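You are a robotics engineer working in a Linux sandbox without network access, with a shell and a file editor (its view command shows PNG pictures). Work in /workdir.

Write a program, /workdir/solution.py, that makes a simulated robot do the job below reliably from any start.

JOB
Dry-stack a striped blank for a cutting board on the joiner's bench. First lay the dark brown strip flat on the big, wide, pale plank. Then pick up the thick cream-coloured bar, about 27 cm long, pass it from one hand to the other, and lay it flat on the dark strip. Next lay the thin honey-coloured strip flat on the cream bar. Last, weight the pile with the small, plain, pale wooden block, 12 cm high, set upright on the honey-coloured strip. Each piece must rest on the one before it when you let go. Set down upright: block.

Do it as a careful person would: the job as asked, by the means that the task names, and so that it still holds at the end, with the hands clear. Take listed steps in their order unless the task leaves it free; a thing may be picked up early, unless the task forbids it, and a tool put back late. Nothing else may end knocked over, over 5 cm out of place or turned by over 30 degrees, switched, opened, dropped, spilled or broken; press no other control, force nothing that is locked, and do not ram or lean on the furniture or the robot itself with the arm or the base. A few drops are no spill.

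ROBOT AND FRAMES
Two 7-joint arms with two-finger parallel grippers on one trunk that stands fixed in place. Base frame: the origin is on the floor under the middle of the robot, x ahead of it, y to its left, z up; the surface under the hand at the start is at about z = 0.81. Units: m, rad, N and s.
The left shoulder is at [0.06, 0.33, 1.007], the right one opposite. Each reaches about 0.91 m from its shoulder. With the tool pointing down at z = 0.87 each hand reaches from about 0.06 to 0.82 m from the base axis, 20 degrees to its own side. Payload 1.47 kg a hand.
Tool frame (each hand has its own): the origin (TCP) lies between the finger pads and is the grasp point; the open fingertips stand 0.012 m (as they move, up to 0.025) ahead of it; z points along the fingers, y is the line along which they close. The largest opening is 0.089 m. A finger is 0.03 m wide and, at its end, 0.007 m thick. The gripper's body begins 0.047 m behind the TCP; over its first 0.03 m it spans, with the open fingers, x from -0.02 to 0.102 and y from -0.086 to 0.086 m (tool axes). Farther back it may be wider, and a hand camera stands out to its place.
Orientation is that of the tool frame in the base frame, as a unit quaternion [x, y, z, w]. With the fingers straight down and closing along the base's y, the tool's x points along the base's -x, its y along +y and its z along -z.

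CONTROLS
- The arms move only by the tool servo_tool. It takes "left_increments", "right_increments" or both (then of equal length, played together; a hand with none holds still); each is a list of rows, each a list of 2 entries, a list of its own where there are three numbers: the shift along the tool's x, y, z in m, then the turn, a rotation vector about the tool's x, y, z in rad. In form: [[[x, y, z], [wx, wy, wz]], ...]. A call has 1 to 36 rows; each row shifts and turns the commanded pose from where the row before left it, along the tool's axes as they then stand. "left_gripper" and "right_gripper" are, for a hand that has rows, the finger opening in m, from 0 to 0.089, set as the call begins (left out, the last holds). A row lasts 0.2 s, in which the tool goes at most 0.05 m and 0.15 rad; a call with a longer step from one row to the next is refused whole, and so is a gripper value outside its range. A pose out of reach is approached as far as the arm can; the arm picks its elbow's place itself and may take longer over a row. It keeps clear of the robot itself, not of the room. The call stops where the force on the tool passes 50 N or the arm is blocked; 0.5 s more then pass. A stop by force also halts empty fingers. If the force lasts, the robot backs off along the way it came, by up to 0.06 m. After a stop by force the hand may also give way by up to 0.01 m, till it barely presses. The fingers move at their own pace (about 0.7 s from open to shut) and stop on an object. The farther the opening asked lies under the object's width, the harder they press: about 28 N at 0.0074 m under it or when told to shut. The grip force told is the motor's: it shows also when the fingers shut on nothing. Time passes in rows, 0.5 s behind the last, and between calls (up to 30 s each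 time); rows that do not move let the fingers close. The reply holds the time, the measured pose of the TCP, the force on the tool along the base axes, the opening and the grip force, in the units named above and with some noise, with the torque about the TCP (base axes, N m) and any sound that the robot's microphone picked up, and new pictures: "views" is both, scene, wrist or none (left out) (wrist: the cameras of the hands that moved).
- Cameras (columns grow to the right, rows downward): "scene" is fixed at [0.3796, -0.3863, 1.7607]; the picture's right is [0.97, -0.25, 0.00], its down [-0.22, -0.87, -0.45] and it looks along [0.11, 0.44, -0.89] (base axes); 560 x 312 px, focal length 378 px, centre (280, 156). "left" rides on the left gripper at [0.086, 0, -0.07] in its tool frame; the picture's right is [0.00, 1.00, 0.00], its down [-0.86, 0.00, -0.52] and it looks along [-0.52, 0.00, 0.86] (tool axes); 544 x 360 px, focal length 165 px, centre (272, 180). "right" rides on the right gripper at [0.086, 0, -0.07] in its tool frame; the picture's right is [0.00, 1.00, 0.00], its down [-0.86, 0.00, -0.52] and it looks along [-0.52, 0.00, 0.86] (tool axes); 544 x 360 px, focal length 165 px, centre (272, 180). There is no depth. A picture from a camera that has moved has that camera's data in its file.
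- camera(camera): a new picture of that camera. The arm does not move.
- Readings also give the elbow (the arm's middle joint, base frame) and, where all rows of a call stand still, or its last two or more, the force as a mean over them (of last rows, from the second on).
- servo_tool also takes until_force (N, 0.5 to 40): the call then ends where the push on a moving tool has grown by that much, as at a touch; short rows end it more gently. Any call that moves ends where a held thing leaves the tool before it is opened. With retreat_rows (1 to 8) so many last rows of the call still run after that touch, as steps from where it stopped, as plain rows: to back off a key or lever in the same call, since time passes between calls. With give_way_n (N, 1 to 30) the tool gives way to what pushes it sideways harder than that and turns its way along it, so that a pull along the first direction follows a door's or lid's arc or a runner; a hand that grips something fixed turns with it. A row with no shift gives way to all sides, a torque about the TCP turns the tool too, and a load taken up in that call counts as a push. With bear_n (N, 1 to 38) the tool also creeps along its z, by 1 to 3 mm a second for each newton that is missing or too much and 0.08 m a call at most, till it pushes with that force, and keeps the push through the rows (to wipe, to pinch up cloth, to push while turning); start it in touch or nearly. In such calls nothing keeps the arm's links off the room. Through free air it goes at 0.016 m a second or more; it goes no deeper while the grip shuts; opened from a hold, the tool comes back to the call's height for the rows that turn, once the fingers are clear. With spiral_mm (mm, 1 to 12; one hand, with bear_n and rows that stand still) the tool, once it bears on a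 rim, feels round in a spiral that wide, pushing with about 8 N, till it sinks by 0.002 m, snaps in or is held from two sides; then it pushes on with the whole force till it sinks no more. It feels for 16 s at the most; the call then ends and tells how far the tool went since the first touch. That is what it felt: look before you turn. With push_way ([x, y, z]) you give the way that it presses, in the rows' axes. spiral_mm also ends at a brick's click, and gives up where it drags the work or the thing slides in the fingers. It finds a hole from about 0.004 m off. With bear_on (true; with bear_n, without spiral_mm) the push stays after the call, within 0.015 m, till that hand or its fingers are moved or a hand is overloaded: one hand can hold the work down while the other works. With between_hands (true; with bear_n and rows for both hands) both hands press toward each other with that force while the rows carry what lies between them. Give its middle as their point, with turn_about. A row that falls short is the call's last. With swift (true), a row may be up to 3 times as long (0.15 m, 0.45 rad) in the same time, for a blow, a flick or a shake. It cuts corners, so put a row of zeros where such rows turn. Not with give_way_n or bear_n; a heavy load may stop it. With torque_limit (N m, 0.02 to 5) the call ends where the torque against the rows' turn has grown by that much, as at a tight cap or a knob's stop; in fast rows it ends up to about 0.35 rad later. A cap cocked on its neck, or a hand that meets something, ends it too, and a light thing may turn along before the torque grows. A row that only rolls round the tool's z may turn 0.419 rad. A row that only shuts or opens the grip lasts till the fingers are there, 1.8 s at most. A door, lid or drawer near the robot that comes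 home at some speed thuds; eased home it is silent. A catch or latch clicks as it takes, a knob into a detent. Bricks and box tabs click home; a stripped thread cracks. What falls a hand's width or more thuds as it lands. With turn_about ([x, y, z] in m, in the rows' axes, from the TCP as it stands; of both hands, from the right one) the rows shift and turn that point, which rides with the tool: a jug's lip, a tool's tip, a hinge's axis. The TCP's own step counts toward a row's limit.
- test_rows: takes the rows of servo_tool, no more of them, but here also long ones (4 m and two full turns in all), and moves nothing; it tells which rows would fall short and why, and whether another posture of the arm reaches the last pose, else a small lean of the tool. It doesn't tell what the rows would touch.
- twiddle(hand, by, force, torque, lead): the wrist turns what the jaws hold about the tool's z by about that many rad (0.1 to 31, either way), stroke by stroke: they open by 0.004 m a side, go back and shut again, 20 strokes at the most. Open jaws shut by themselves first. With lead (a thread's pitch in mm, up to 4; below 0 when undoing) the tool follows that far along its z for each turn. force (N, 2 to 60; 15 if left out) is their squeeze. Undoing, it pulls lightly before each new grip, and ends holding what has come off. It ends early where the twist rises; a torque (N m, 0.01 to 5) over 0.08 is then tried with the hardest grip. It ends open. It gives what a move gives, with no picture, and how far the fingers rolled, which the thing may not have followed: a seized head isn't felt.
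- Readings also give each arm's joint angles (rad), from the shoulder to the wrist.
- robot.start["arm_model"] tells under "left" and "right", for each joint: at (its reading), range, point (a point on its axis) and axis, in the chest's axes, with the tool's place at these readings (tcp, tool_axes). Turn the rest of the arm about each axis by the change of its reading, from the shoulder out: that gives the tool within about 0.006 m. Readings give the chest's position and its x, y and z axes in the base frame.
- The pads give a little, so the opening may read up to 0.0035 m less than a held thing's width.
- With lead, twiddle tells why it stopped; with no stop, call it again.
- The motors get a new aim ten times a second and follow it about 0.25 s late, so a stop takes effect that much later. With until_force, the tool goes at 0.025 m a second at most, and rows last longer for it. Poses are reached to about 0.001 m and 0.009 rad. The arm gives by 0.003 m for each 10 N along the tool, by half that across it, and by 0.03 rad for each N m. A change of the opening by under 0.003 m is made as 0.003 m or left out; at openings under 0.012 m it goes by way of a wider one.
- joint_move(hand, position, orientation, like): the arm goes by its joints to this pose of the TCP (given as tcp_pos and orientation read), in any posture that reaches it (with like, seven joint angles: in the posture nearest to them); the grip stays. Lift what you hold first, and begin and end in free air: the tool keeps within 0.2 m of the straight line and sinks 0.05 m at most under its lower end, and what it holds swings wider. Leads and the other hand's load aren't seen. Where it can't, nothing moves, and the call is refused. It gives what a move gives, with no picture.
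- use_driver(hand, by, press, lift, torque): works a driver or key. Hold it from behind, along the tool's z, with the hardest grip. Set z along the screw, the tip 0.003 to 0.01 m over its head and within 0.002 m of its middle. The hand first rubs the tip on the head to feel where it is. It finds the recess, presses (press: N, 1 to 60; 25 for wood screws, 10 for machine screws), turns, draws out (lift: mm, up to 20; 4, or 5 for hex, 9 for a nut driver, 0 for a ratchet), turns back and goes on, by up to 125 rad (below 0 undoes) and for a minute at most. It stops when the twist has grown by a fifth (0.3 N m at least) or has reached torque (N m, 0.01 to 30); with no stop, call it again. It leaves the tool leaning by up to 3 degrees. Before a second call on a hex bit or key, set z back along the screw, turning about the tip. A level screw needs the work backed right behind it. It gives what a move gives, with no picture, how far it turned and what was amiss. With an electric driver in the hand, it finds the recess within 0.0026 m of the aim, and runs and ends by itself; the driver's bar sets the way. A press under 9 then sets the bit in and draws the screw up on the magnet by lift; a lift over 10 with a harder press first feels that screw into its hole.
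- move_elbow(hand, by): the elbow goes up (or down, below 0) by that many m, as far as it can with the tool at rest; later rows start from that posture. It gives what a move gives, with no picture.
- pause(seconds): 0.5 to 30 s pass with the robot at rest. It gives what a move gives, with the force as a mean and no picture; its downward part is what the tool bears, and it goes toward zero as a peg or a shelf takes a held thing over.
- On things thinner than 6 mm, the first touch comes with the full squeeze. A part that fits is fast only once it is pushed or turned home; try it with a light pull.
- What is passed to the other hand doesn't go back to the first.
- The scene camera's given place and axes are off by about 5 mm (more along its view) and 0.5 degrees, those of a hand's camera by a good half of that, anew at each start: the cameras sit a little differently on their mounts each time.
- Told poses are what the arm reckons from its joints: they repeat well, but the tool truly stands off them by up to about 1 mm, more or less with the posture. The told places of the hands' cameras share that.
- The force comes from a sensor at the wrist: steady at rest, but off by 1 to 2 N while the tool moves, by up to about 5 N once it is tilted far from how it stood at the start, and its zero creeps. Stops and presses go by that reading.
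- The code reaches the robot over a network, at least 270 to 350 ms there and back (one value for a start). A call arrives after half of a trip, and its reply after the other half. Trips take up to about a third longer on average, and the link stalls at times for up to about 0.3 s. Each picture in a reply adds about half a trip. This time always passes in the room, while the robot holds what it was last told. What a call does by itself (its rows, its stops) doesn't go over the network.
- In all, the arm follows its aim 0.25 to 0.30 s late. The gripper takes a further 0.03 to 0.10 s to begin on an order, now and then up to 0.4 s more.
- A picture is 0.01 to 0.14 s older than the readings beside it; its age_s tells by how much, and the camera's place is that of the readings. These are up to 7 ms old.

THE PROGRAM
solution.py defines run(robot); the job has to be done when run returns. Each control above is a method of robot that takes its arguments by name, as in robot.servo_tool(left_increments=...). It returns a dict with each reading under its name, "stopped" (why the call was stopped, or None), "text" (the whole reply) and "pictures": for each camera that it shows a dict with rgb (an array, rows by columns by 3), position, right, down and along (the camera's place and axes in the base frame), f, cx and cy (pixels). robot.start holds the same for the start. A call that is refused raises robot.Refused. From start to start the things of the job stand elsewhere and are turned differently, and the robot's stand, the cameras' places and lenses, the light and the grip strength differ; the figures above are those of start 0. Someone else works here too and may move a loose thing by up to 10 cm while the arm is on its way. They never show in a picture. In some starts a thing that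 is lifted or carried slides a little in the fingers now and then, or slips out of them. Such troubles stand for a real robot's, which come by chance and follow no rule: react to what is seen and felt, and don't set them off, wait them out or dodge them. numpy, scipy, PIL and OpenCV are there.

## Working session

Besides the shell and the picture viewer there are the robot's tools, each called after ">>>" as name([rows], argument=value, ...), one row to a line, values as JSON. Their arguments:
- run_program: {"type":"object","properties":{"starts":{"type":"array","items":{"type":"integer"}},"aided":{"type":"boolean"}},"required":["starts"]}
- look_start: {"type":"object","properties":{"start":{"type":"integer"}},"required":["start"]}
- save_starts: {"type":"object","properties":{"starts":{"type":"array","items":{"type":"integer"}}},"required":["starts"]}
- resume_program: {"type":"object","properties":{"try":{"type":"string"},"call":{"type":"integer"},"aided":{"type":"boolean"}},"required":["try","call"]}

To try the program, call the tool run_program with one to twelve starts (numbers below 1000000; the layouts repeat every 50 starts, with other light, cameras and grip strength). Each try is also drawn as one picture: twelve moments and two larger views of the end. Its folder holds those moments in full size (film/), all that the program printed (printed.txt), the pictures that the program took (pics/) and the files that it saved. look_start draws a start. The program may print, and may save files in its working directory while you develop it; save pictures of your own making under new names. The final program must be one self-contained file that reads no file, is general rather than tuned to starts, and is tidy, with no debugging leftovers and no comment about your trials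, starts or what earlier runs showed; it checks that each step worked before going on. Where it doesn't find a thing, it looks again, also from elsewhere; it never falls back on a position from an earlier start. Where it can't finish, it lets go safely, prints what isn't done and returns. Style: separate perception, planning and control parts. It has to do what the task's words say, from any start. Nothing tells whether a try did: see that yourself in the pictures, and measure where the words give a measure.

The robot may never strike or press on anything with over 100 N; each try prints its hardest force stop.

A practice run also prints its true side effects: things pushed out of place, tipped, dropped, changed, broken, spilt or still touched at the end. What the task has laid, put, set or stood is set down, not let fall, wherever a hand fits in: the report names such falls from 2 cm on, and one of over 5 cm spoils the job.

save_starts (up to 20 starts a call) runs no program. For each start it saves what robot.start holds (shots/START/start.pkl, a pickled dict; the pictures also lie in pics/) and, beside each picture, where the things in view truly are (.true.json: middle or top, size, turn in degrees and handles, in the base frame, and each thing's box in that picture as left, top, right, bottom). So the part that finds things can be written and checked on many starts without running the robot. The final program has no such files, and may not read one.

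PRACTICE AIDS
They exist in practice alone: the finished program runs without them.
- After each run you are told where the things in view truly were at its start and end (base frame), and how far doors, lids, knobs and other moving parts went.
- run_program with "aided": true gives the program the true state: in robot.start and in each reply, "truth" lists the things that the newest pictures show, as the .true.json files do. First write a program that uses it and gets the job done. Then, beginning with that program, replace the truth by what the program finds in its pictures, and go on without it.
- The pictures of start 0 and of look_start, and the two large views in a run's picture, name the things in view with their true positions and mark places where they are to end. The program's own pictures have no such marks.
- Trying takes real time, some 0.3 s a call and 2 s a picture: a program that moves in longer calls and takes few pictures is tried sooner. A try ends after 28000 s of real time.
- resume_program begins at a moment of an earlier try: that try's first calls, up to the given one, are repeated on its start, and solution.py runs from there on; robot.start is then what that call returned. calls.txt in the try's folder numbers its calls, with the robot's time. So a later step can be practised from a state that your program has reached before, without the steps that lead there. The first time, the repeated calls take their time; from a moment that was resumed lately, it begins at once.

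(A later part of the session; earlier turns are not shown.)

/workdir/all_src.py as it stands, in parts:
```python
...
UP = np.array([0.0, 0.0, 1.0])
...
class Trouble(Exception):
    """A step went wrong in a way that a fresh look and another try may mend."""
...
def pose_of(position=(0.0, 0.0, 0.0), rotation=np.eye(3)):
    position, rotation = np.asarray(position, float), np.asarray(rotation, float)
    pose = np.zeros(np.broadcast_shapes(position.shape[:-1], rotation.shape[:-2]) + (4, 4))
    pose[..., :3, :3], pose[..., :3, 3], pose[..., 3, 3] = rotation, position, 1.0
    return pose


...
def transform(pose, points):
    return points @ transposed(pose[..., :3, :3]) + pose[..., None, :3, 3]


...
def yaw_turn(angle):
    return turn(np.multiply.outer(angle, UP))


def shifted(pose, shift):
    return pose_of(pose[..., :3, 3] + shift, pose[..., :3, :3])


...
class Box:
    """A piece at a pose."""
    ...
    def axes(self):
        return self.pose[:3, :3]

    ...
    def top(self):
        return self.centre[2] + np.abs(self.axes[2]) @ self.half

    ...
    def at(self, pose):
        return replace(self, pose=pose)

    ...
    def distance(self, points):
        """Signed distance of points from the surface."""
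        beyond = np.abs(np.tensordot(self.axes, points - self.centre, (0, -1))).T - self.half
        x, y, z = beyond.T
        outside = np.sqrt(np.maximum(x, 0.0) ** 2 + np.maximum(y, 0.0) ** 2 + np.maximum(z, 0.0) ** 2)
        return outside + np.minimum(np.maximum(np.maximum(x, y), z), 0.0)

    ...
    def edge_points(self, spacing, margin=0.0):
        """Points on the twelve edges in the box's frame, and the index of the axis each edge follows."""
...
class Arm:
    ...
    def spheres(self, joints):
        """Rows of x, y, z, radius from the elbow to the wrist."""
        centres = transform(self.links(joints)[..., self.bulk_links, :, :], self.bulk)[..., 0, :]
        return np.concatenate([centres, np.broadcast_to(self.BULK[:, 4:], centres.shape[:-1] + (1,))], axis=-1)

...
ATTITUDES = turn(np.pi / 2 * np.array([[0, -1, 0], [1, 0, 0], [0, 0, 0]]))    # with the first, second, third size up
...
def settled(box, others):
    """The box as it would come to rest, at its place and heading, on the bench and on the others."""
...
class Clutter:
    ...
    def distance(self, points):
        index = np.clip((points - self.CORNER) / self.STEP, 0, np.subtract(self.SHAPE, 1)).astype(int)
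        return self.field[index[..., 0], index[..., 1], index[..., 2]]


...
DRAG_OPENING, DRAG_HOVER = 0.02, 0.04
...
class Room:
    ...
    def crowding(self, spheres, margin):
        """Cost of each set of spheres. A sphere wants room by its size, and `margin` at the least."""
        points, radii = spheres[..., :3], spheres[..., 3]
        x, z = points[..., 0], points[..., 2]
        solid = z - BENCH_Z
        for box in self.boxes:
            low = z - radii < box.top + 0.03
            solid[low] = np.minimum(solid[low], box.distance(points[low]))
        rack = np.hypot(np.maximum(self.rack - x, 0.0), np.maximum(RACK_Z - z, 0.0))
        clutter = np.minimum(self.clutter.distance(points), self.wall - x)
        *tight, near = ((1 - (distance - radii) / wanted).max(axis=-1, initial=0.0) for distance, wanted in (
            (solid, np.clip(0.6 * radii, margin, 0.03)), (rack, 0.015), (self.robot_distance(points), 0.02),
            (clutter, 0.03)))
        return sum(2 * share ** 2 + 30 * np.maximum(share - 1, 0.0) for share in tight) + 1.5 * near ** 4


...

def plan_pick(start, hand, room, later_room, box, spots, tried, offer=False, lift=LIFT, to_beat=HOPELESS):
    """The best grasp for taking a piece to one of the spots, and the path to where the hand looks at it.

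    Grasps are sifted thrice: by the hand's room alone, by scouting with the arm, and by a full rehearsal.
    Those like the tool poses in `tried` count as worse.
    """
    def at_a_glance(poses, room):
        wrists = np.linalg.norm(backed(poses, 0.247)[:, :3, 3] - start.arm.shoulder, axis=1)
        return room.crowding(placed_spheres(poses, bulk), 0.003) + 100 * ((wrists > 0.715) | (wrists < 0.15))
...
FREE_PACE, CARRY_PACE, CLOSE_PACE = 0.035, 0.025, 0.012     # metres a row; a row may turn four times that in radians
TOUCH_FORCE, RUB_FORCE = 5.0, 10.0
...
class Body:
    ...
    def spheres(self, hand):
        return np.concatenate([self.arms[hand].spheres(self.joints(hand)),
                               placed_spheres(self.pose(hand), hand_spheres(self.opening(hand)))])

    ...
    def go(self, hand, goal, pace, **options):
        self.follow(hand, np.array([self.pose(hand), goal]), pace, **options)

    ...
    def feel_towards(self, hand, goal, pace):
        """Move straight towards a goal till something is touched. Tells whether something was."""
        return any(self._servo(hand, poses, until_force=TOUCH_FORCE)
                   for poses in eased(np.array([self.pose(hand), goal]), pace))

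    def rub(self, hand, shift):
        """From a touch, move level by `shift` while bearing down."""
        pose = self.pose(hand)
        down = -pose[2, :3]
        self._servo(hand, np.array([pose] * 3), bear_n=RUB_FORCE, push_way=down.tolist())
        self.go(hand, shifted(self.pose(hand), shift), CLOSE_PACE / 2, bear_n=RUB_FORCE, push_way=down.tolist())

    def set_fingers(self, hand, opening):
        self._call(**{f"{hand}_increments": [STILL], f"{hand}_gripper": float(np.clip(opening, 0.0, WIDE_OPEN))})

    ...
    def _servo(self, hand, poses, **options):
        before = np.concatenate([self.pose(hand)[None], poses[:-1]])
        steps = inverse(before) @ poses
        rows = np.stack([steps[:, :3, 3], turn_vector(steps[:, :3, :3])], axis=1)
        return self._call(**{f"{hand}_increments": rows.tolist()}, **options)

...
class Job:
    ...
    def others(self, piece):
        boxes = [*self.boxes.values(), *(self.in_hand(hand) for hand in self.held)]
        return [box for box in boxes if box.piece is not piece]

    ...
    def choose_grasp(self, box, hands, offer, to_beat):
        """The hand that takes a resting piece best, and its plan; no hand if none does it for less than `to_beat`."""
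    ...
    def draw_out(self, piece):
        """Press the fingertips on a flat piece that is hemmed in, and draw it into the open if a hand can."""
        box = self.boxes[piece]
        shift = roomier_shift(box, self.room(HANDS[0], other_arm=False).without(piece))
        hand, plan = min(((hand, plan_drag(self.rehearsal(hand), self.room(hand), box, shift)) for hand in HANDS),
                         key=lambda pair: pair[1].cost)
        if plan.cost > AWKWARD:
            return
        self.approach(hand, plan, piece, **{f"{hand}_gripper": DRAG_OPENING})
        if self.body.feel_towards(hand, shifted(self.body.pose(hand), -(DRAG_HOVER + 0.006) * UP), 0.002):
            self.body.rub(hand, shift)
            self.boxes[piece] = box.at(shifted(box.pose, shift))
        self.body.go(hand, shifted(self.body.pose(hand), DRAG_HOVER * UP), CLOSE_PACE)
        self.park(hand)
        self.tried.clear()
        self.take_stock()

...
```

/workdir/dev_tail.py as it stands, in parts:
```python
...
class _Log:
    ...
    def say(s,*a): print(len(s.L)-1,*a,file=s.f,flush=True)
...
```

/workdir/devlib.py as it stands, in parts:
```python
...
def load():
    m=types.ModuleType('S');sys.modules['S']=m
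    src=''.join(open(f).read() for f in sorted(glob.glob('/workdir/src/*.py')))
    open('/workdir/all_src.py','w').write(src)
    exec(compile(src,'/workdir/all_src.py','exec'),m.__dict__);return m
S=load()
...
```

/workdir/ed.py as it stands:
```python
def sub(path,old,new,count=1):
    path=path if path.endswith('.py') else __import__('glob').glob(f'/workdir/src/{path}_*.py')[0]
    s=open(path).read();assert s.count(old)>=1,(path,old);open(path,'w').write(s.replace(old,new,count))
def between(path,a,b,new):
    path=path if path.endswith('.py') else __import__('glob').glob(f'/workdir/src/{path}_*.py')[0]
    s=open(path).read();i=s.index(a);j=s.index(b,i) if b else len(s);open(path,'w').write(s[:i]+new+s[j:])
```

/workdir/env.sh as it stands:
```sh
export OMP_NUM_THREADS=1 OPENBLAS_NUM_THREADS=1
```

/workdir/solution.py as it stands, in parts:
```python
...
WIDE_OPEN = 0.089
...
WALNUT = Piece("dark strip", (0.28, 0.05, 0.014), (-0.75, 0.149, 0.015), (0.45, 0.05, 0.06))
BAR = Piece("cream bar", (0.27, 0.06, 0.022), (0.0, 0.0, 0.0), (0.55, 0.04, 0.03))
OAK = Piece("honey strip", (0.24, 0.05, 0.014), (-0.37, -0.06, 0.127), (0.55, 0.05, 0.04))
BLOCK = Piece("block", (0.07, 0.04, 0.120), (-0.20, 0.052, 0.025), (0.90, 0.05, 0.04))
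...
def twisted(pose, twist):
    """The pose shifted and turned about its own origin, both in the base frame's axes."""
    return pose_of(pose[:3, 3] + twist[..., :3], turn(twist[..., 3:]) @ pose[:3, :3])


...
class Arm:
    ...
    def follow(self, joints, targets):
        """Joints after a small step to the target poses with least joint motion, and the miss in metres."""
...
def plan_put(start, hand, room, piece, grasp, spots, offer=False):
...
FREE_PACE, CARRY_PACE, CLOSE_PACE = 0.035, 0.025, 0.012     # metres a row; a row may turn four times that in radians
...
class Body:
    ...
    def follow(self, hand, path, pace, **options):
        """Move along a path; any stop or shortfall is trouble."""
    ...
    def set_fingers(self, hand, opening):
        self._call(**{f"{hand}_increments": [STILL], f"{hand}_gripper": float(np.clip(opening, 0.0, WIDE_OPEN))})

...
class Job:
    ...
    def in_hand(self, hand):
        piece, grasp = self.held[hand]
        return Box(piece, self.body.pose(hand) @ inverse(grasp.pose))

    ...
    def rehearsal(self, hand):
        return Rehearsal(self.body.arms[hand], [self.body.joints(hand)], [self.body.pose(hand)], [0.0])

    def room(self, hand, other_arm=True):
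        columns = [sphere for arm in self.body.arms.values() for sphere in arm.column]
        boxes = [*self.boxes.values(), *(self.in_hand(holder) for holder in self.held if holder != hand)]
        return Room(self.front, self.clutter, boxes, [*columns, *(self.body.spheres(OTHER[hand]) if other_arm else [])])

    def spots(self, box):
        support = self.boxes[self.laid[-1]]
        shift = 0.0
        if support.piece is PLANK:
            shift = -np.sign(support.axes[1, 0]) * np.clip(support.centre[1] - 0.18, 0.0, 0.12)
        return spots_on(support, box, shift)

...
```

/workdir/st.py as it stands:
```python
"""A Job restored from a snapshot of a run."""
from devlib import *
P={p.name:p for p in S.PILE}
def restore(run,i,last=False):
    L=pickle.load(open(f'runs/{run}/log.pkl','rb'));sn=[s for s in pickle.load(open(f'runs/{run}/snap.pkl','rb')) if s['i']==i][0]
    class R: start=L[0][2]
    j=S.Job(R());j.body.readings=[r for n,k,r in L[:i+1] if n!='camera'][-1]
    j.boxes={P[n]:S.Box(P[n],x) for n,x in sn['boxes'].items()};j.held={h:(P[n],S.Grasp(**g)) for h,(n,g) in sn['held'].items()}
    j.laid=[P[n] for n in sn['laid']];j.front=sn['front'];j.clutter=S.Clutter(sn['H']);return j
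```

View /workdir/runs/012_start38/film.png

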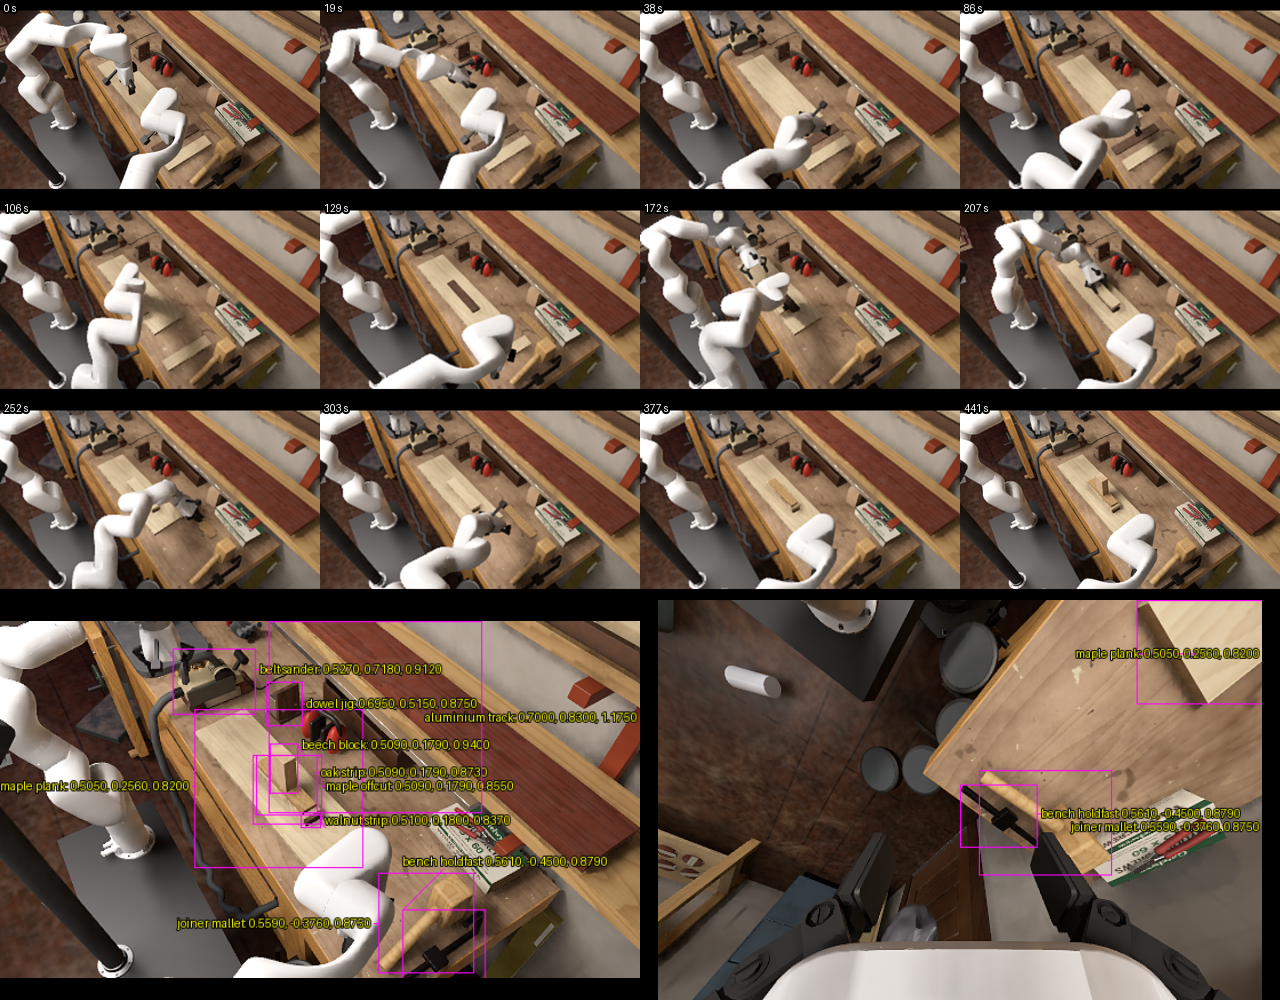

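```bash
cd /workdir && . ./env.sh && python3 - <<'E'
from ed import *
between('40','    def rub(','    def set_fingers','''    def rub(self, hand, shift, lift):
        """From a touch, move level by `shift` while bearing down, then rise by `lift`."""
        pose = self.pose(hand)
        bearing = {"bear_n": RUB_FORCE, "push_way": (-pose[2, :3]).tolist()}
        self._servo(hand, np.array([pose] * 3), **bearing)
        for step, options in ((shift, bearing), (lift * UP, {})):
            with suppress(Trouble):     # under load the hand lags behind its aim
                self.go(hand, shifted(self.pose(hand), step), CLOSE_PACE / 2, **options)

''')
sub('50','''        if self.body.feel_towards(hand, shifted(self.body.pose(hand), -(DRAG_HOVER + 0.006) * UP), 0.002):
            self.body.rub(hand, shift)
            self.boxes[piece] = box.at(shifted(box.pose, shift))
        self.body.go(hand, shifted(self.body.pose(hand), DRAG_HOVER * UP), CLOSE_PACE)
''','''        if not self.body.feel_towards(hand, shifted(self.body.pose(hand), -(DRAG_HOVER + 0.008) * UP), 0.002):
            raise Trouble(f"the fingertips missed the {piece.name}")
        self.body.rub(hand, shift, DRAG_HOVER)
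        self.boxes[piece] = box.at(shifted(box.pose, shift))
''')
sub('30','''        """Cost of each set of spheres. A sphere wants room by its size, and `margin` at the least."""
''','''        """Cost of each set of spheres. A sphere wants room by its size, and `margin` at the least.

        Spheres without size are a load, whose middle wants to stay well over the bench.
        """
''')
sub('30','''        return sum(2 * share ** 2 + 30 * np.maximum(share - 1, 0.0) for share in tight) + 1.5 * near ** 4
''','''        brink = ((self.front + 0.11 - x) * (radii == 0)).sum(axis=-1) / np.maximum((radii == 0).sum(axis=-1), 1)
        return (sum(2 * share ** 2 + 30 * np.maximum(share - 1, 0.0) for share in tight) + 1.5 * near ** 4
                + 15 * np.clip(brink, 0.0, 0.15))
''')
E
cat > t_topple.py <<'E'
"""Planning for a toppled block at random places, with the pile standing."""
from st import *
import time
seed=int(sys.argv[1]);rng=np.random.default_rng(seed)
runs=['012_start0','012_start2','012_start26','012_start38','011_start10','011_start14','011_start25','011_start30']
def state(run):
    sn=[s for s in pickle.load(open(f'runs/{run}/snap.pkl','rb')) if s['fn']=='plan_pick' and len(s['laid'])==4][0]
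    return restore(run,sn['i'])
for n in range(int(sys.argv[2])):
    run=runs[rng.integers(8)];j=state(run);b0=j.boxes[S.BLOCK];oth=j.others(S.BLOCK);top=j.boxes[S.OAK]
    while True:
        u=rng.uniform(0,1);c=b0.centre*(1-u)+(top.centre+(.08,0,0))*u+rng.normal(size=3)*.05;c[2]=.95
        att=rng.choice(2,p=(.25,.75));b=S.settled(S.Box(S.BLOCK,S.pose_of(c,S.yaw_turn(rng.uniform(0,6.3))@S.ATTITUDES[att])),oth)
        pts=S.transform(b.pose,b.edge_points(.01)[0])
        if j.clutter.distance(pts).min()>0.005 and pts[:,0].max()<j.front+.6 and abs(b.axes[2]).max()>.9: break
    j.boxes[S.BLOCK]=b;t=time.time();h,p=j.choose_grasp(b,S.HANDS,False,25)
    g=p.grasp;f=g and b.pose@g.pose
    print(seed,n,run,'att',att,(b.centre-(j.front,0,0)).round(3),'yaw %.0f'%(np.degrees(np.arctan2(*b.axes[1::-1,2]))%180),'tilt %.0f'%np.degrees(np.arccos(abs(b.axes[2]).max())),h,'%.1f'%p.cost,g and 'w%.0f off%.0f lean%.0f'%(g.width*1e3,g.pose[2,3]*1e3,np.degrees(np.arccos(-f[2,2]))),'%.0fs'%(time.time()-t),flush=True)
E
(python3 t_topple.py 1 18 > s1.txt & python3 t_topple.py 2 18 > s2.txt; wait; cat s1.txt s2.txt)
```

```text
1 0 012_start38 att 1 [0.28  0.101 0.85 ] yaw 30 tilt 16 right 1.8 w70 off0 lean20 5s
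1 1 011_start10 att 1 [0.351 0.159 0.83 ] yaw 29 tilt nan left 2.3 w70 off0 lean24 4s
1 2 012_start38 att 0 [0.455 0.002 0.845] yaw 95 tilt 0 None 25.0 None 1s
1 3 011_start25 att 1 [0.244 0.19  0.842] yaw 172 tilt 11 left 2.3 w70 off35 lean13 4s
1 4 012_start26 att 1 [0.367 0.102 0.83 ] yaw 10 tilt 0 left 2.3 w70 off20 lean24 5s
1 5 011_start10 att 1 [0.204 0.133 0.843] yaw 94 tilt 18 right 1.8 w70 off0 lean48 4s
1 6 011_start14 att 1 [0.307 0.128 0.845] yaw 32 tilt 12 right 1.8 w70 off0 lean25 4s
1 7 011_start10 att 1 [0.346 0.144 0.83 ] yaw 144 tilt 0 left 4.7 w70 off-20 lean12 4s
1 8 012_start0 att 1 [0.285 0.209 0.843] yaw 25 tilt 11 left 2.1 w70 off-20 lean25 3s
1 9 012_start38 att 1 [0.372 0.113 0.83 ] yaw 62 tilt 0 right 2.1 w70 off0 lean34 7s
1 10 011_start10 att 1 [0.269 0.095 0.83 ] yaw 43 tilt 0 left 2.2 w70 off0 lean12 5s
1 11 012_start0 att 0 [0.294 0.232 0.856] yaw 180 tilt 10 left 1.8 w40 off35 lean14 2s
1 12 012_start0 att 1 [0.264 0.169 0.846] yaw 136 tilt 13 left 1.8 w70 off-20 lean17 3s
1 13 012_start2 att 1 [0.326 0.107 0.842] yaw 34 tilt 10 right 1.7 w70 off20 lean17 4s
1 14 011_start14 att 1 [0.316 0.093 0.843] yaw 16 tilt 11 left 2.3 w70 off20 lean23 4s
1 15 011_start14 att 1 [0.308 0.168 0.844] yaw 17 tilt 12 left 2.2 w70 off-20 lean23 3s
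1 16 011_start14 att 0 [0.298 0.147 0.861] yaw 178 tilt 14 left 1.9 w40 off-35 lean10 3s
1 17 011_start25 att 1 [0.218 0.102 0.846] yaw 45 tilt 13 left 1.9 w70 off0 lean10 6s
2 0 011_start25 att 1 [ 0.379 -0.115  0.83 ] yaw 158 tilt 0 right 2.0 w70 off0 lean44 6s
2 1 012_start26 att 1 [0.296 0.133 0.83 ] yaw 51 tilt 0 left 1.9 w70 off0 lean12 4s
2 2 012_start0 att 1 [0.299 0.181 0.83 ] yaw 64 tilt nan left 2.2 w70 off-20 lean24 2s
2 3 012_start2 att 0 [0.265 0.012 0.865] yaw 139 tilt 0 right 1.4 w40 off0 lean12 2s
2 4 011_start10 att 1 [0.216 0.201 0.843] yaw 42 tilt 12 left 2.0 w70 off0 lean9 4s
2 5 011_start14 att 0 [0.326 0.179 0.845] yaw 73 tilt 0 left 2.8 w40 off-20 lean24 2s
2 6 011_start10 att 1 [0.252 0.196 0.83 ] yaw 6 tilt 0 left 2.7 w70 off0 lean12 4s
2 7 012_start38 att 1 [0.361 0.06  0.83 ] yaw 131 tilt 0 left 1.8 w70 off0 lean24 3s
2 8 012_start0 att 1 [0.23  0.141 0.85 ] yaw 78 tilt 0 left 3.1 w70 off-35 lean24 2s
2 9 012_start0 att 1 [0.24  0.136 0.85 ] yaw 130 tilt 0 left 2.3 w70 off0 lean24 4s
2 10 011_start25 att 1 [0.331 0.044 0.83 ] yaw 19 tilt 0 left 2.1 w70 off0 lean24 5s
2 11 012_start0 att 1 [0.245 0.263 0.851] yaw 150 tilt 17 left 1.8 w70 off0 lean12 3s
2 12 011_start30 att 1 [0.347 0.128 0.83 ] yaw 121 tilt 0 right 2.7 w70 off0 lean44 5s
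2 13 011_start30 att 1 [0.37  0.031 0.83 ] yaw 79 tilt 0 right 1.9 w70 off0 lean34 8s
2 14 011_start25 att 1 [0.251 0.225 0.841] yaw 14 tilt 11 left 2.0 w70 off0 lean13 4s
2 15 012_start0 att 0 [0.311 0.184 0.845] yaw 93 tilt 0 left 2.8 w40 off-20 lean34 2s
2 16 012_start2 att 1 [0.295 0.102 0.847] yaw 135 tilt 14 left 2.2 w70 off20 lean25 4s
2 17 012_start38 att 1 [0.341 0.138 0.83 ] yaw 115 tilt 0 left 2.3 w70 off0 lean24 3s/workdir/t_topple.py:18: RuntimeWarning: invalid value encountered in arccos
  print(seed,n,run,'att',att,(b.centre-(j.front,0,0)).round(3),'yaw %.0f'%(np.degrees(np.arctan2(*b.axes[1::-1,2]))%180),'tilt %.0f'%np.degrees(np.arccos(abs(b.axes[2]).max())),h,'%.1f'%p.cost,g and 'w%.0f off%.0f lean%.0f'%(g.width*1e3,g.pose[2,3]*1e3,np.degrees(np.arccos(-f[2,2]))),'%.0fs'%(time.time()-t),flush=True)
/workdir/t_topple.py:18: RuntimeWarning: invalid value encountered in arccos
  print(seed,n,run,'att',att,(b.centre-(j.front,0,0)).round(3),'yaw %.0f'%(np.degrees(np.arctan2(*b.axes[1::-1,2]))%180),'tilt %.0f'%np.degrees(np.arccos(abs(b.axes[2]).max())),h,'%.1f'%p.cost,g and 'w%.0f off%.0f lean%.0f'%(g.width*1e3,g.pose[2,3]*1e3,np.degrees(np.arccos(-f[2,2]))),'%.0fs'%(time.time()-t),flush=True)
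```

```bash
cd /workdir && . ./env.sh && cat > dev_fault.py <<'E'

# ---- fault injection (development only): let go of pieces part way through their carry
def _inject():
    old=Job.carry;st={}
    def carry(j,hand,offer=False):
        if not st:
            rng=np.random.default_rng(int(abs(np.sum(j.body.robot.start['left_joint angles']))*1e6));st['rng']=rng
            st['todo']=[(BLOCK,False),[(WALNUT,False),(BAR,True),(BAR,False),(OAK,False)][rng.integers(4)]]
        piece,grasp=j.held[hand];rng=st['rng']
        if (piece,offer) not in st['todo']: return old(j,hand,offer)
        st['todo'].remove((piece,offer))
        plan=plan_put(j.rehearsal(hand),hand,j.room(hand),piece,grasp,j.spots(j.in_hand(hand)),offer)
        k=max(2,int(len(plan.path)*rng.uniform(.2,1.1)));j.body.follow(hand,plan.path[:k],CARRY_PACE)
        if piece is BLOCK and rng.random()<.8:
            a=rng.uniform(0,6.3);j.body.go(hand,twisted(j.body.pose(hand),np.array([0,0,.012,.35*np.cos(a),.35*np.sin(a),0])),CARRY_PACE)
        j.body.set_fingers(hand,WIDE_OPEN);_log.say('FAULT',piece.name,np.round(j.in_hand(hand).centre,3))
        raise Trouble('injected slip')
    Job.carry=carry
_inject()
MAX_SETBACKS=8
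E
cat > build.sh <<'E'
#!/bin/sh
cd /workdir; cat src/*.py > solution.py
[ "$1" = final ] || cat dev_tail.py >> solution.py
[ "$1" = fault ] && cat dev_fault.py >> solution.py
python3 -c "import ast;ast.parse(open('solution.py').read())" && wc -l solution.py
E
./build.sh fault
```

```text
1731 solution.py
```

>>> run_program(starts=[1,4,5,7,8,11], aided=true)

```text
start 1: the program ran to its end; ended at 593 s after 232 calls; force stops 0; side effects: beech block tipped; picture: runs/013_start1/film.png
truly, at the start (base frame, m): walnut strip middle [0.48, -0.138, 0.817], turned 0.0 degrees; maple plank middle [0.46, 0.242, 0.82], turned -91.0 degrees; maple offcut middle [0.48, -0.238, 0.821], turned 0.0 degrees; oak strip middle [0.675, -0.076, 0.817], turned 91.0 degrees; beech block middle [0.734, 0.11, 0.87], turned 25.0 degrees; joiner mallet middle [0.524, -0.354, 0.875], turned -90.0 degrees; bench holdfast middle [0.526, -0.428, 0.879], turned -90.0 degrees
truly, at the end (base frame, m): walnut strip middle [0.455, 0.178, 0.837], turned -92.0 degrees; maple plank middle [0.46, 0.242, 0.82], turned -91.0 degrees; maple offcut middle [0.454, 0.178, 0.855], turned 88.0 degrees; oak strip middle [0.454, 0.18, 0.873], turned 88.0 degrees; beech block middle [0.454, 0.18, 0.94], turned -2.0 degrees; belt sander middle [0.527, 0.668, 0.912], turned -90.0 degrees; bench holdfast middle [0.526, -0.428, 0.879], turned -90.0 degrees; joiner mallet middle [0.524, -0.354, 0.875], turned -90.0 degrees; wood shaving middle [0.485, 0.79, 0.839], turned 12.0 degrees; wood shaving middle [0.502, 0.814, 0.848], turned -171.0 degrees; dowel jig middle [0.66, 0.537, 0.875], turned -85.0 degrees; wood shaving middle [0.465, 0.807, 0.819], turned -117.0 degrees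; wood shaving middle [0.482, 0.825, 0.828], turned 141.0 degrees; wood shaving middle [0.522, 0.839, 0.85], turned 66.0 degrees; aluminium track middle [0.7, 0.78, 1.175], turned -90.0 degrees; wood shaving middle [0.466, 0.842, 0.819], turned -2.0 degrees
The dark strip is laid.
Setback: injected slip.
The cream bar is laid.
The honey strip is laid.
Setback: injected slip.
The block is laid.

start 4: the program ran to its end; ended at 663 s after 267 calls; force stops 0; side effects: beech block tipped; picture: runs/013_start4/film.png
truly, at the start (base frame, m): walnut strip middle [0.429, -0.21, 0.817], turned 0.0 degrees; maple plank middle [0.409, 0.17, 0.82], turned -91.0 degrees; maple offcut middle [0.353, -0.293, 0.821], turned 7.0 degrees; oak strip middle [0.639, -0.16, 0.817], turned -90.0 degrees; beech block middle [0.631, 0.111, 0.87], turned -145.0 degrees; joiner mallet middle [0.473, -0.426, 0.875], turned -90.0 degrees; long pine plank middle [0.72, 0.2, 1.202], turned -90.0 degrees; bench holdfast middle [0.475, -0.5, 0.879], turned -90.0 degrees; pliers middle [0.762, -0.302, 0.878], turned -82.0 degrees; ear muffs middle [0.649, 0.27, 0.878], turned -75.0 degrees; long padauk plank middle [0.68, 0.4, 1.235], turned -90.0 degrees
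truly, at the end (base frame, m): walnut strip middle [0.41, 0.172, 0.837], turned -91.0 degrees; maple plank middle [0.409, 0.17, 0.82], turned -91.0 degrees; maple offcut middle [0.411, 0.173, 0.855], turned -91.0 degrees; belt sander middle [0.427, 0.668, 0.912], turned -90.0 degrees; joiner mallet middle [0.473, -0.426, 0.875], turned -90.0 degrees; bench holdfast middle [0.475, -0.5, 0.879], turned -90.0 degrees; aluminium track middle [0.611, 0.779, 1.175], turned -89.0 degrees; dowel jig middle [0.609, 0.465, 0.875], turned -85.0 degrees; long padauk plank middle [0.678, 0.4, 1.235], turned -90.0 degrees; wood shaving middle [0.367, 0.88, 0.818], turned 155.0 degrees
Setback: the dark strip is not where it was.
The dark strip is laid.
The cream bar is laid.
Setback: injected slip.
The honey strip is laid.
Setback: the left hand was stopped: stopped in row 6 (left hand): the arm was blocked (hand on something outside); the commanded pose is now the measured one.
The block is laid.

start 5: the program ran to its end; ended at 1156 s after 477 calls; force stops 0; side effects: beech block tipped; beech block was dropped, not set down; picture: runs/013_start5/film.png
truly, at the start (base frame, m): walnut strip middle [0.48, -0.057, 0.817], turned 0.0 degrees; maple plank middle [0.447, 0.364, 0.82], turned 86.0 degrees; maple offcut middle [0.48, -0.157, 0.821], turned 0.0 degrees; oak strip middle [0.69, -0.007, 0.817], turned -90.0 degrees; beech block middle [0.768, 0.051, 0.87], turned 25.0 degrees; joiner mallet middle [0.525, -0.273, 0.875], turned -90.0 degrees; bench holdfast middle [0.526, -0.347, 0.879], turned -90.0 degrees
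truly, at the end (base frame, m): walnut strip middle [0.436, 0.24, 0.837], turned -94.0 degrees; maple plank middle [0.447, 0.364, 0.82], turned 86.0 degrees; maple offcut middle [0.436, 0.239, 0.855], turned 86.0 degrees; oak strip middle [0.436, 0.242, 0.873], turned -94.0 degrees; beech block middle [0.493, 0.109, 0.865], turned -11.0 degrees; bench holdfast middle [0.526, -0.347, 0.879], turned -90.0 degrees; joiner mallet middle [0.525, -0.273, 0.875], turned -90.0 degrees; belt sander middle [0.527, 0.768, 0.912], turned -90.0 degrees; dowel jig middle [0.66, 0.618, 0.875], turned -85.0 degrees; ear muffs middle [0.7, 0.423, 0.878], turned -75.0 degrees; long padauk plank middle [0.78, 0.5, 1.235], turned -90.0 degrees
Setback: the dark strip is no longer under the hand.
Setback: the right hand touched something on its way to the dark strip.
Setback: the right hand touched something on its way to the dark strip.
Setback: the right hand touched something on its way to the dark strip.
The dark strip is laid.
Setback: injected slip.
Setback: the cream bar is not where it was.
Setback: the cream bar is not where it was.
The cream bar is laid.
The honey strip is laid.
Setback: injected slip.
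Not done: block

start 7: the program ran to its end; ended at 719 s after 276 calls; force stops 0; side effects: none; picture: runs/013_start7/film.png
truly, at the start (base frame, m): walnut strip middle [0.396, -0.16, 0.817], turned 0.0 degrees; maple plank middle [0.376, 0.22, 0.82], turned -91.0 degrees; maple offcut middle [0.491, -0.278, 0.821], turned -6.0 degrees; oak strip middle [0.688, 0.04, 0.817], turned 122.0 degrees; beech block middle [0.557, 0.107, 0.87], turned -26.0 degrees; joiner mallet middle [0.441, -0.376, 0.875], turned -90.0 degrees; ear muffs middle [0.616, 0.32, 0.878], turned -75.0 degrees; pliers middle [0.729, -0.252, 0.878], turned -82.0 degrees; bench holdfast middle [0.442, -0.45, 0.879], turned -90.0 degrees; screw carton middle [0.736, -0.27, 0.84], turned -94.0 degrees; long pine plank middle [0.77, 0.25, 1.202], turned -90.0 degrees; dowel jig middle [0.576, 0.515, 0.875], turned -85.0 degrees; long padauk plank middle [0.73, 0.45, 1.235], turned -90.0 degrees
truly, at the end (base frame, m): walnut strip middle [0.375, 0.174, 0.837], turned -91.0 degrees; maple plank middle [0.376, 0.22, 0.82], turned -91.0 degrees; maple offcut middle [0.375, 0.172, 0.855], turned 89.0 degrees; oak strip middle [0.375, 0.172, 0.873], turned -90.0 degrees; beech block middle [0.374, 0.169, 0.94], turned -1.0 degrees; joiner mallet middle [0.441, -0.376, 0.875], turned -90.0 degrees; bench holdfast middle [0.442, -0.45, 0.879], turned -90.0 degrees; belt sander middle [0.477, 0.718, 0.912], turned -90.0 degrees; dowel jig middle [0.576, 0.515, 0.875], turned -85.0 degrees; aluminium track middle [0.65, 0.83, 1.175], turned -90.0 degrees; belt sander front roller middle [0.59, 0.762, 0.838], turned to 0.0 degrees (shut 0.0, open 360.0); long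 padauk plank middle [0.73, 0.45, 1.235], turned -90.0 degrees; wood shaving middle [0.485, 0.859, 0.848], turned -70.0 degrees; ear muffs middle [0.616, 0.32, 0.878], turned -75.0 degrees; pliers middle [0.723, -0.281, 0.878], turned -77.0 degrees; wood shaving middle [0.416, 0.893, 0.819], turned -2.0 degrees
truly, parts that move: belt sander front roller turns from 0 (shut) to 360 (open) degrees: 0 at the start, 0 to 0 on the way, 0 at the end
The dark strip is laid.
Setback: the right hand was stopped: stopped in row 11 (right hand): the held thing left the tool; the commanded pose is now the measured one.
The cream bar is laid.
Setback: injected slip.
The honey strip is laid.
Setback: injected slip.
The block is laid.

start 8: the program ran to its end; ended at 650 s after 272 calls; force stops 0; side effects: beech block tipped; beech block on the floor; picture: runs/013_start8/film.png
truly, at the start (base frame, m): walnut strip middle [0.43, -0.128, 0.817], turned 0.0 degrees; maple plank middle [0.367, 0.246, 0.82], turned -91.0 degrees; maple offcut middle [0.431, -0.244, 0.821], turned 176.0 degrees; oak strip middle [0.596, 0.075, 0.817], turned 93.0 degrees; beech block middle [0.749, 0.039, 0.87], turned -14.0 degrees; ear muffs middle [0.65, 0.352, 0.878], turned -75.0 degrees; joiner mallet middle [0.475, -0.344, 0.875], turned -90.0 degrees; long pine plank middle [0.77, 0.25, 1.202], turned -90.0 degrees; bench holdfast middle [0.476, -0.418, 0.879], turned -90.0 degrees
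truly, at the end (base frame, m): walnut strip middle [0.364, 0.179, 0.837], turned -91.0 degrees; maple plank middle [0.367, 0.246, 0.82], turned -91.0 degrees; maple offcut middle [0.364, 0.181, 0.855], turned -90.0 degrees; oak strip middle [0.365, 0.179, 0.873], turned 90.0 degrees; bench holdfast middle [0.476, -0.418, 0.879], turned -90.0 degrees; joiner mallet middle [0.475, -0.344, 0.875], turned -90.0 degrees; belt sander middle [0.477, 0.718, 0.912], turned -90.0 degrees; dowel jig middle [0.61, 0.547, 0.875], turned -85.0 degrees; belt sander front roller middle [0.59, 0.762, 0.838], turned to 0.0 degrees (shut 0.0, open 360.0); aluminium track middle [0.65, 0.83, 1.175], turned -90.0 degrees; long padauk plank middle [0.73, 0.45, 1.235], turned -90.0 degrees; wood shaving middle [0.485, 0.859, 0.848], turned -70.0 degrees; ear muffs middle [0.65, 0.352, 0.878], turned -75.0 degrees; wood shaving middle [0.507, 0.874, 0.839], turned -126.0 degrees; wood shaving middle [0.416, 0.893, 0.819], turned -2.0 degrees
truly, parts that move: belt sander front roller turns from 0 (shut) to 360 (open) degrees: 0 at the start, 0 to 0 on the way, 0 at the end
The dark strip is laid.
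The cream bar is laid.
Setback: injected slip.
The honey strip is laid.
Setback: injected slip.
Setback: the block is no longer under the hand.
The block is laid.

start 11: the program ran to its end; ended at 1056 s after 424 calls; force stops 0; side effects: beech block was dropped, not set down; picture: runs/013_start11/film.png
truly, at the start (base frame, m): walnut strip middle [0.43, -0.104, 0.817], turned 0.0 degrees; maple plank middle [0.41, 0.276, 0.82], turned -91.0 degrees; maple offcut middle [0.43, -0.204, 0.821], turned 0.0 degrees; oak strip middle [0.64, -0.054, 0.817], turned -90.0 degrees; beech block middle [0.712, -0.007, 0.87], turned 172.0 degrees; joiner mallet middle [0.474, -0.32, 0.875], turned -90.0 degrees; bench holdfast middle [0.476, -0.394, 0.879], turned -90.0 degrees; ear muffs middle [0.65, 0.376, 0.878], turned -75.0 degrees; long pine plank middle [0.77, 0.25, 1.202], turned -90.0 degrees
truly, at the end (base frame, m): walnut strip middle [0.391, 0.18, 0.837], turned -92.0 degrees; maple plank middle [0.41, 0.276, 0.82], turned -91.0 degrees; maple offcut middle [0.378, 0.181, 0.855], turned 88.0 degrees; oak strip middle [0.378, 0.179, 0.873], turned -92.0 degrees; beech block middle [0.439, 0.175, 0.89], turned 178.0 degrees; bench holdfast middle [0.476, -0.394, 0.879], turned -90.0 degrees; belt sander middle [0.477, 0.718, 0.912], turned -90.0 degrees; joiner mallet middle [0.474, -0.32, 0.875], turned -90.0 degrees; dowel jig middle [0.61, 0.571, 0.875], turned -85.0 degrees; aluminium track middle [0.65, 0.83, 1.175], turned -90.0 degrees; long padauk plank middle [0.73, 0.45, 1.235], turned -90.0 degrees; ear muffs middle [0.65, 0.376, 0.878], turned -75.0 degrees
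The dark strip is laid.
Setback: the cream bar is no longer under the hand.
The cream bar is laid.
Setback: injected slip.
The honey strip is laid.
Setback: injected slip.
Setback: the left hand missed the block.
Setback: the left hand was stopped: stopped in row 9 (left hand): the held thing left the tool; the commanded pose is now the measured one.
Setback: the block does not rest as it should.
Setback: the dark strip was not found.
Setback: the dark strip was not found.
Not done: dark strip, cream bar, honey strip, block
```

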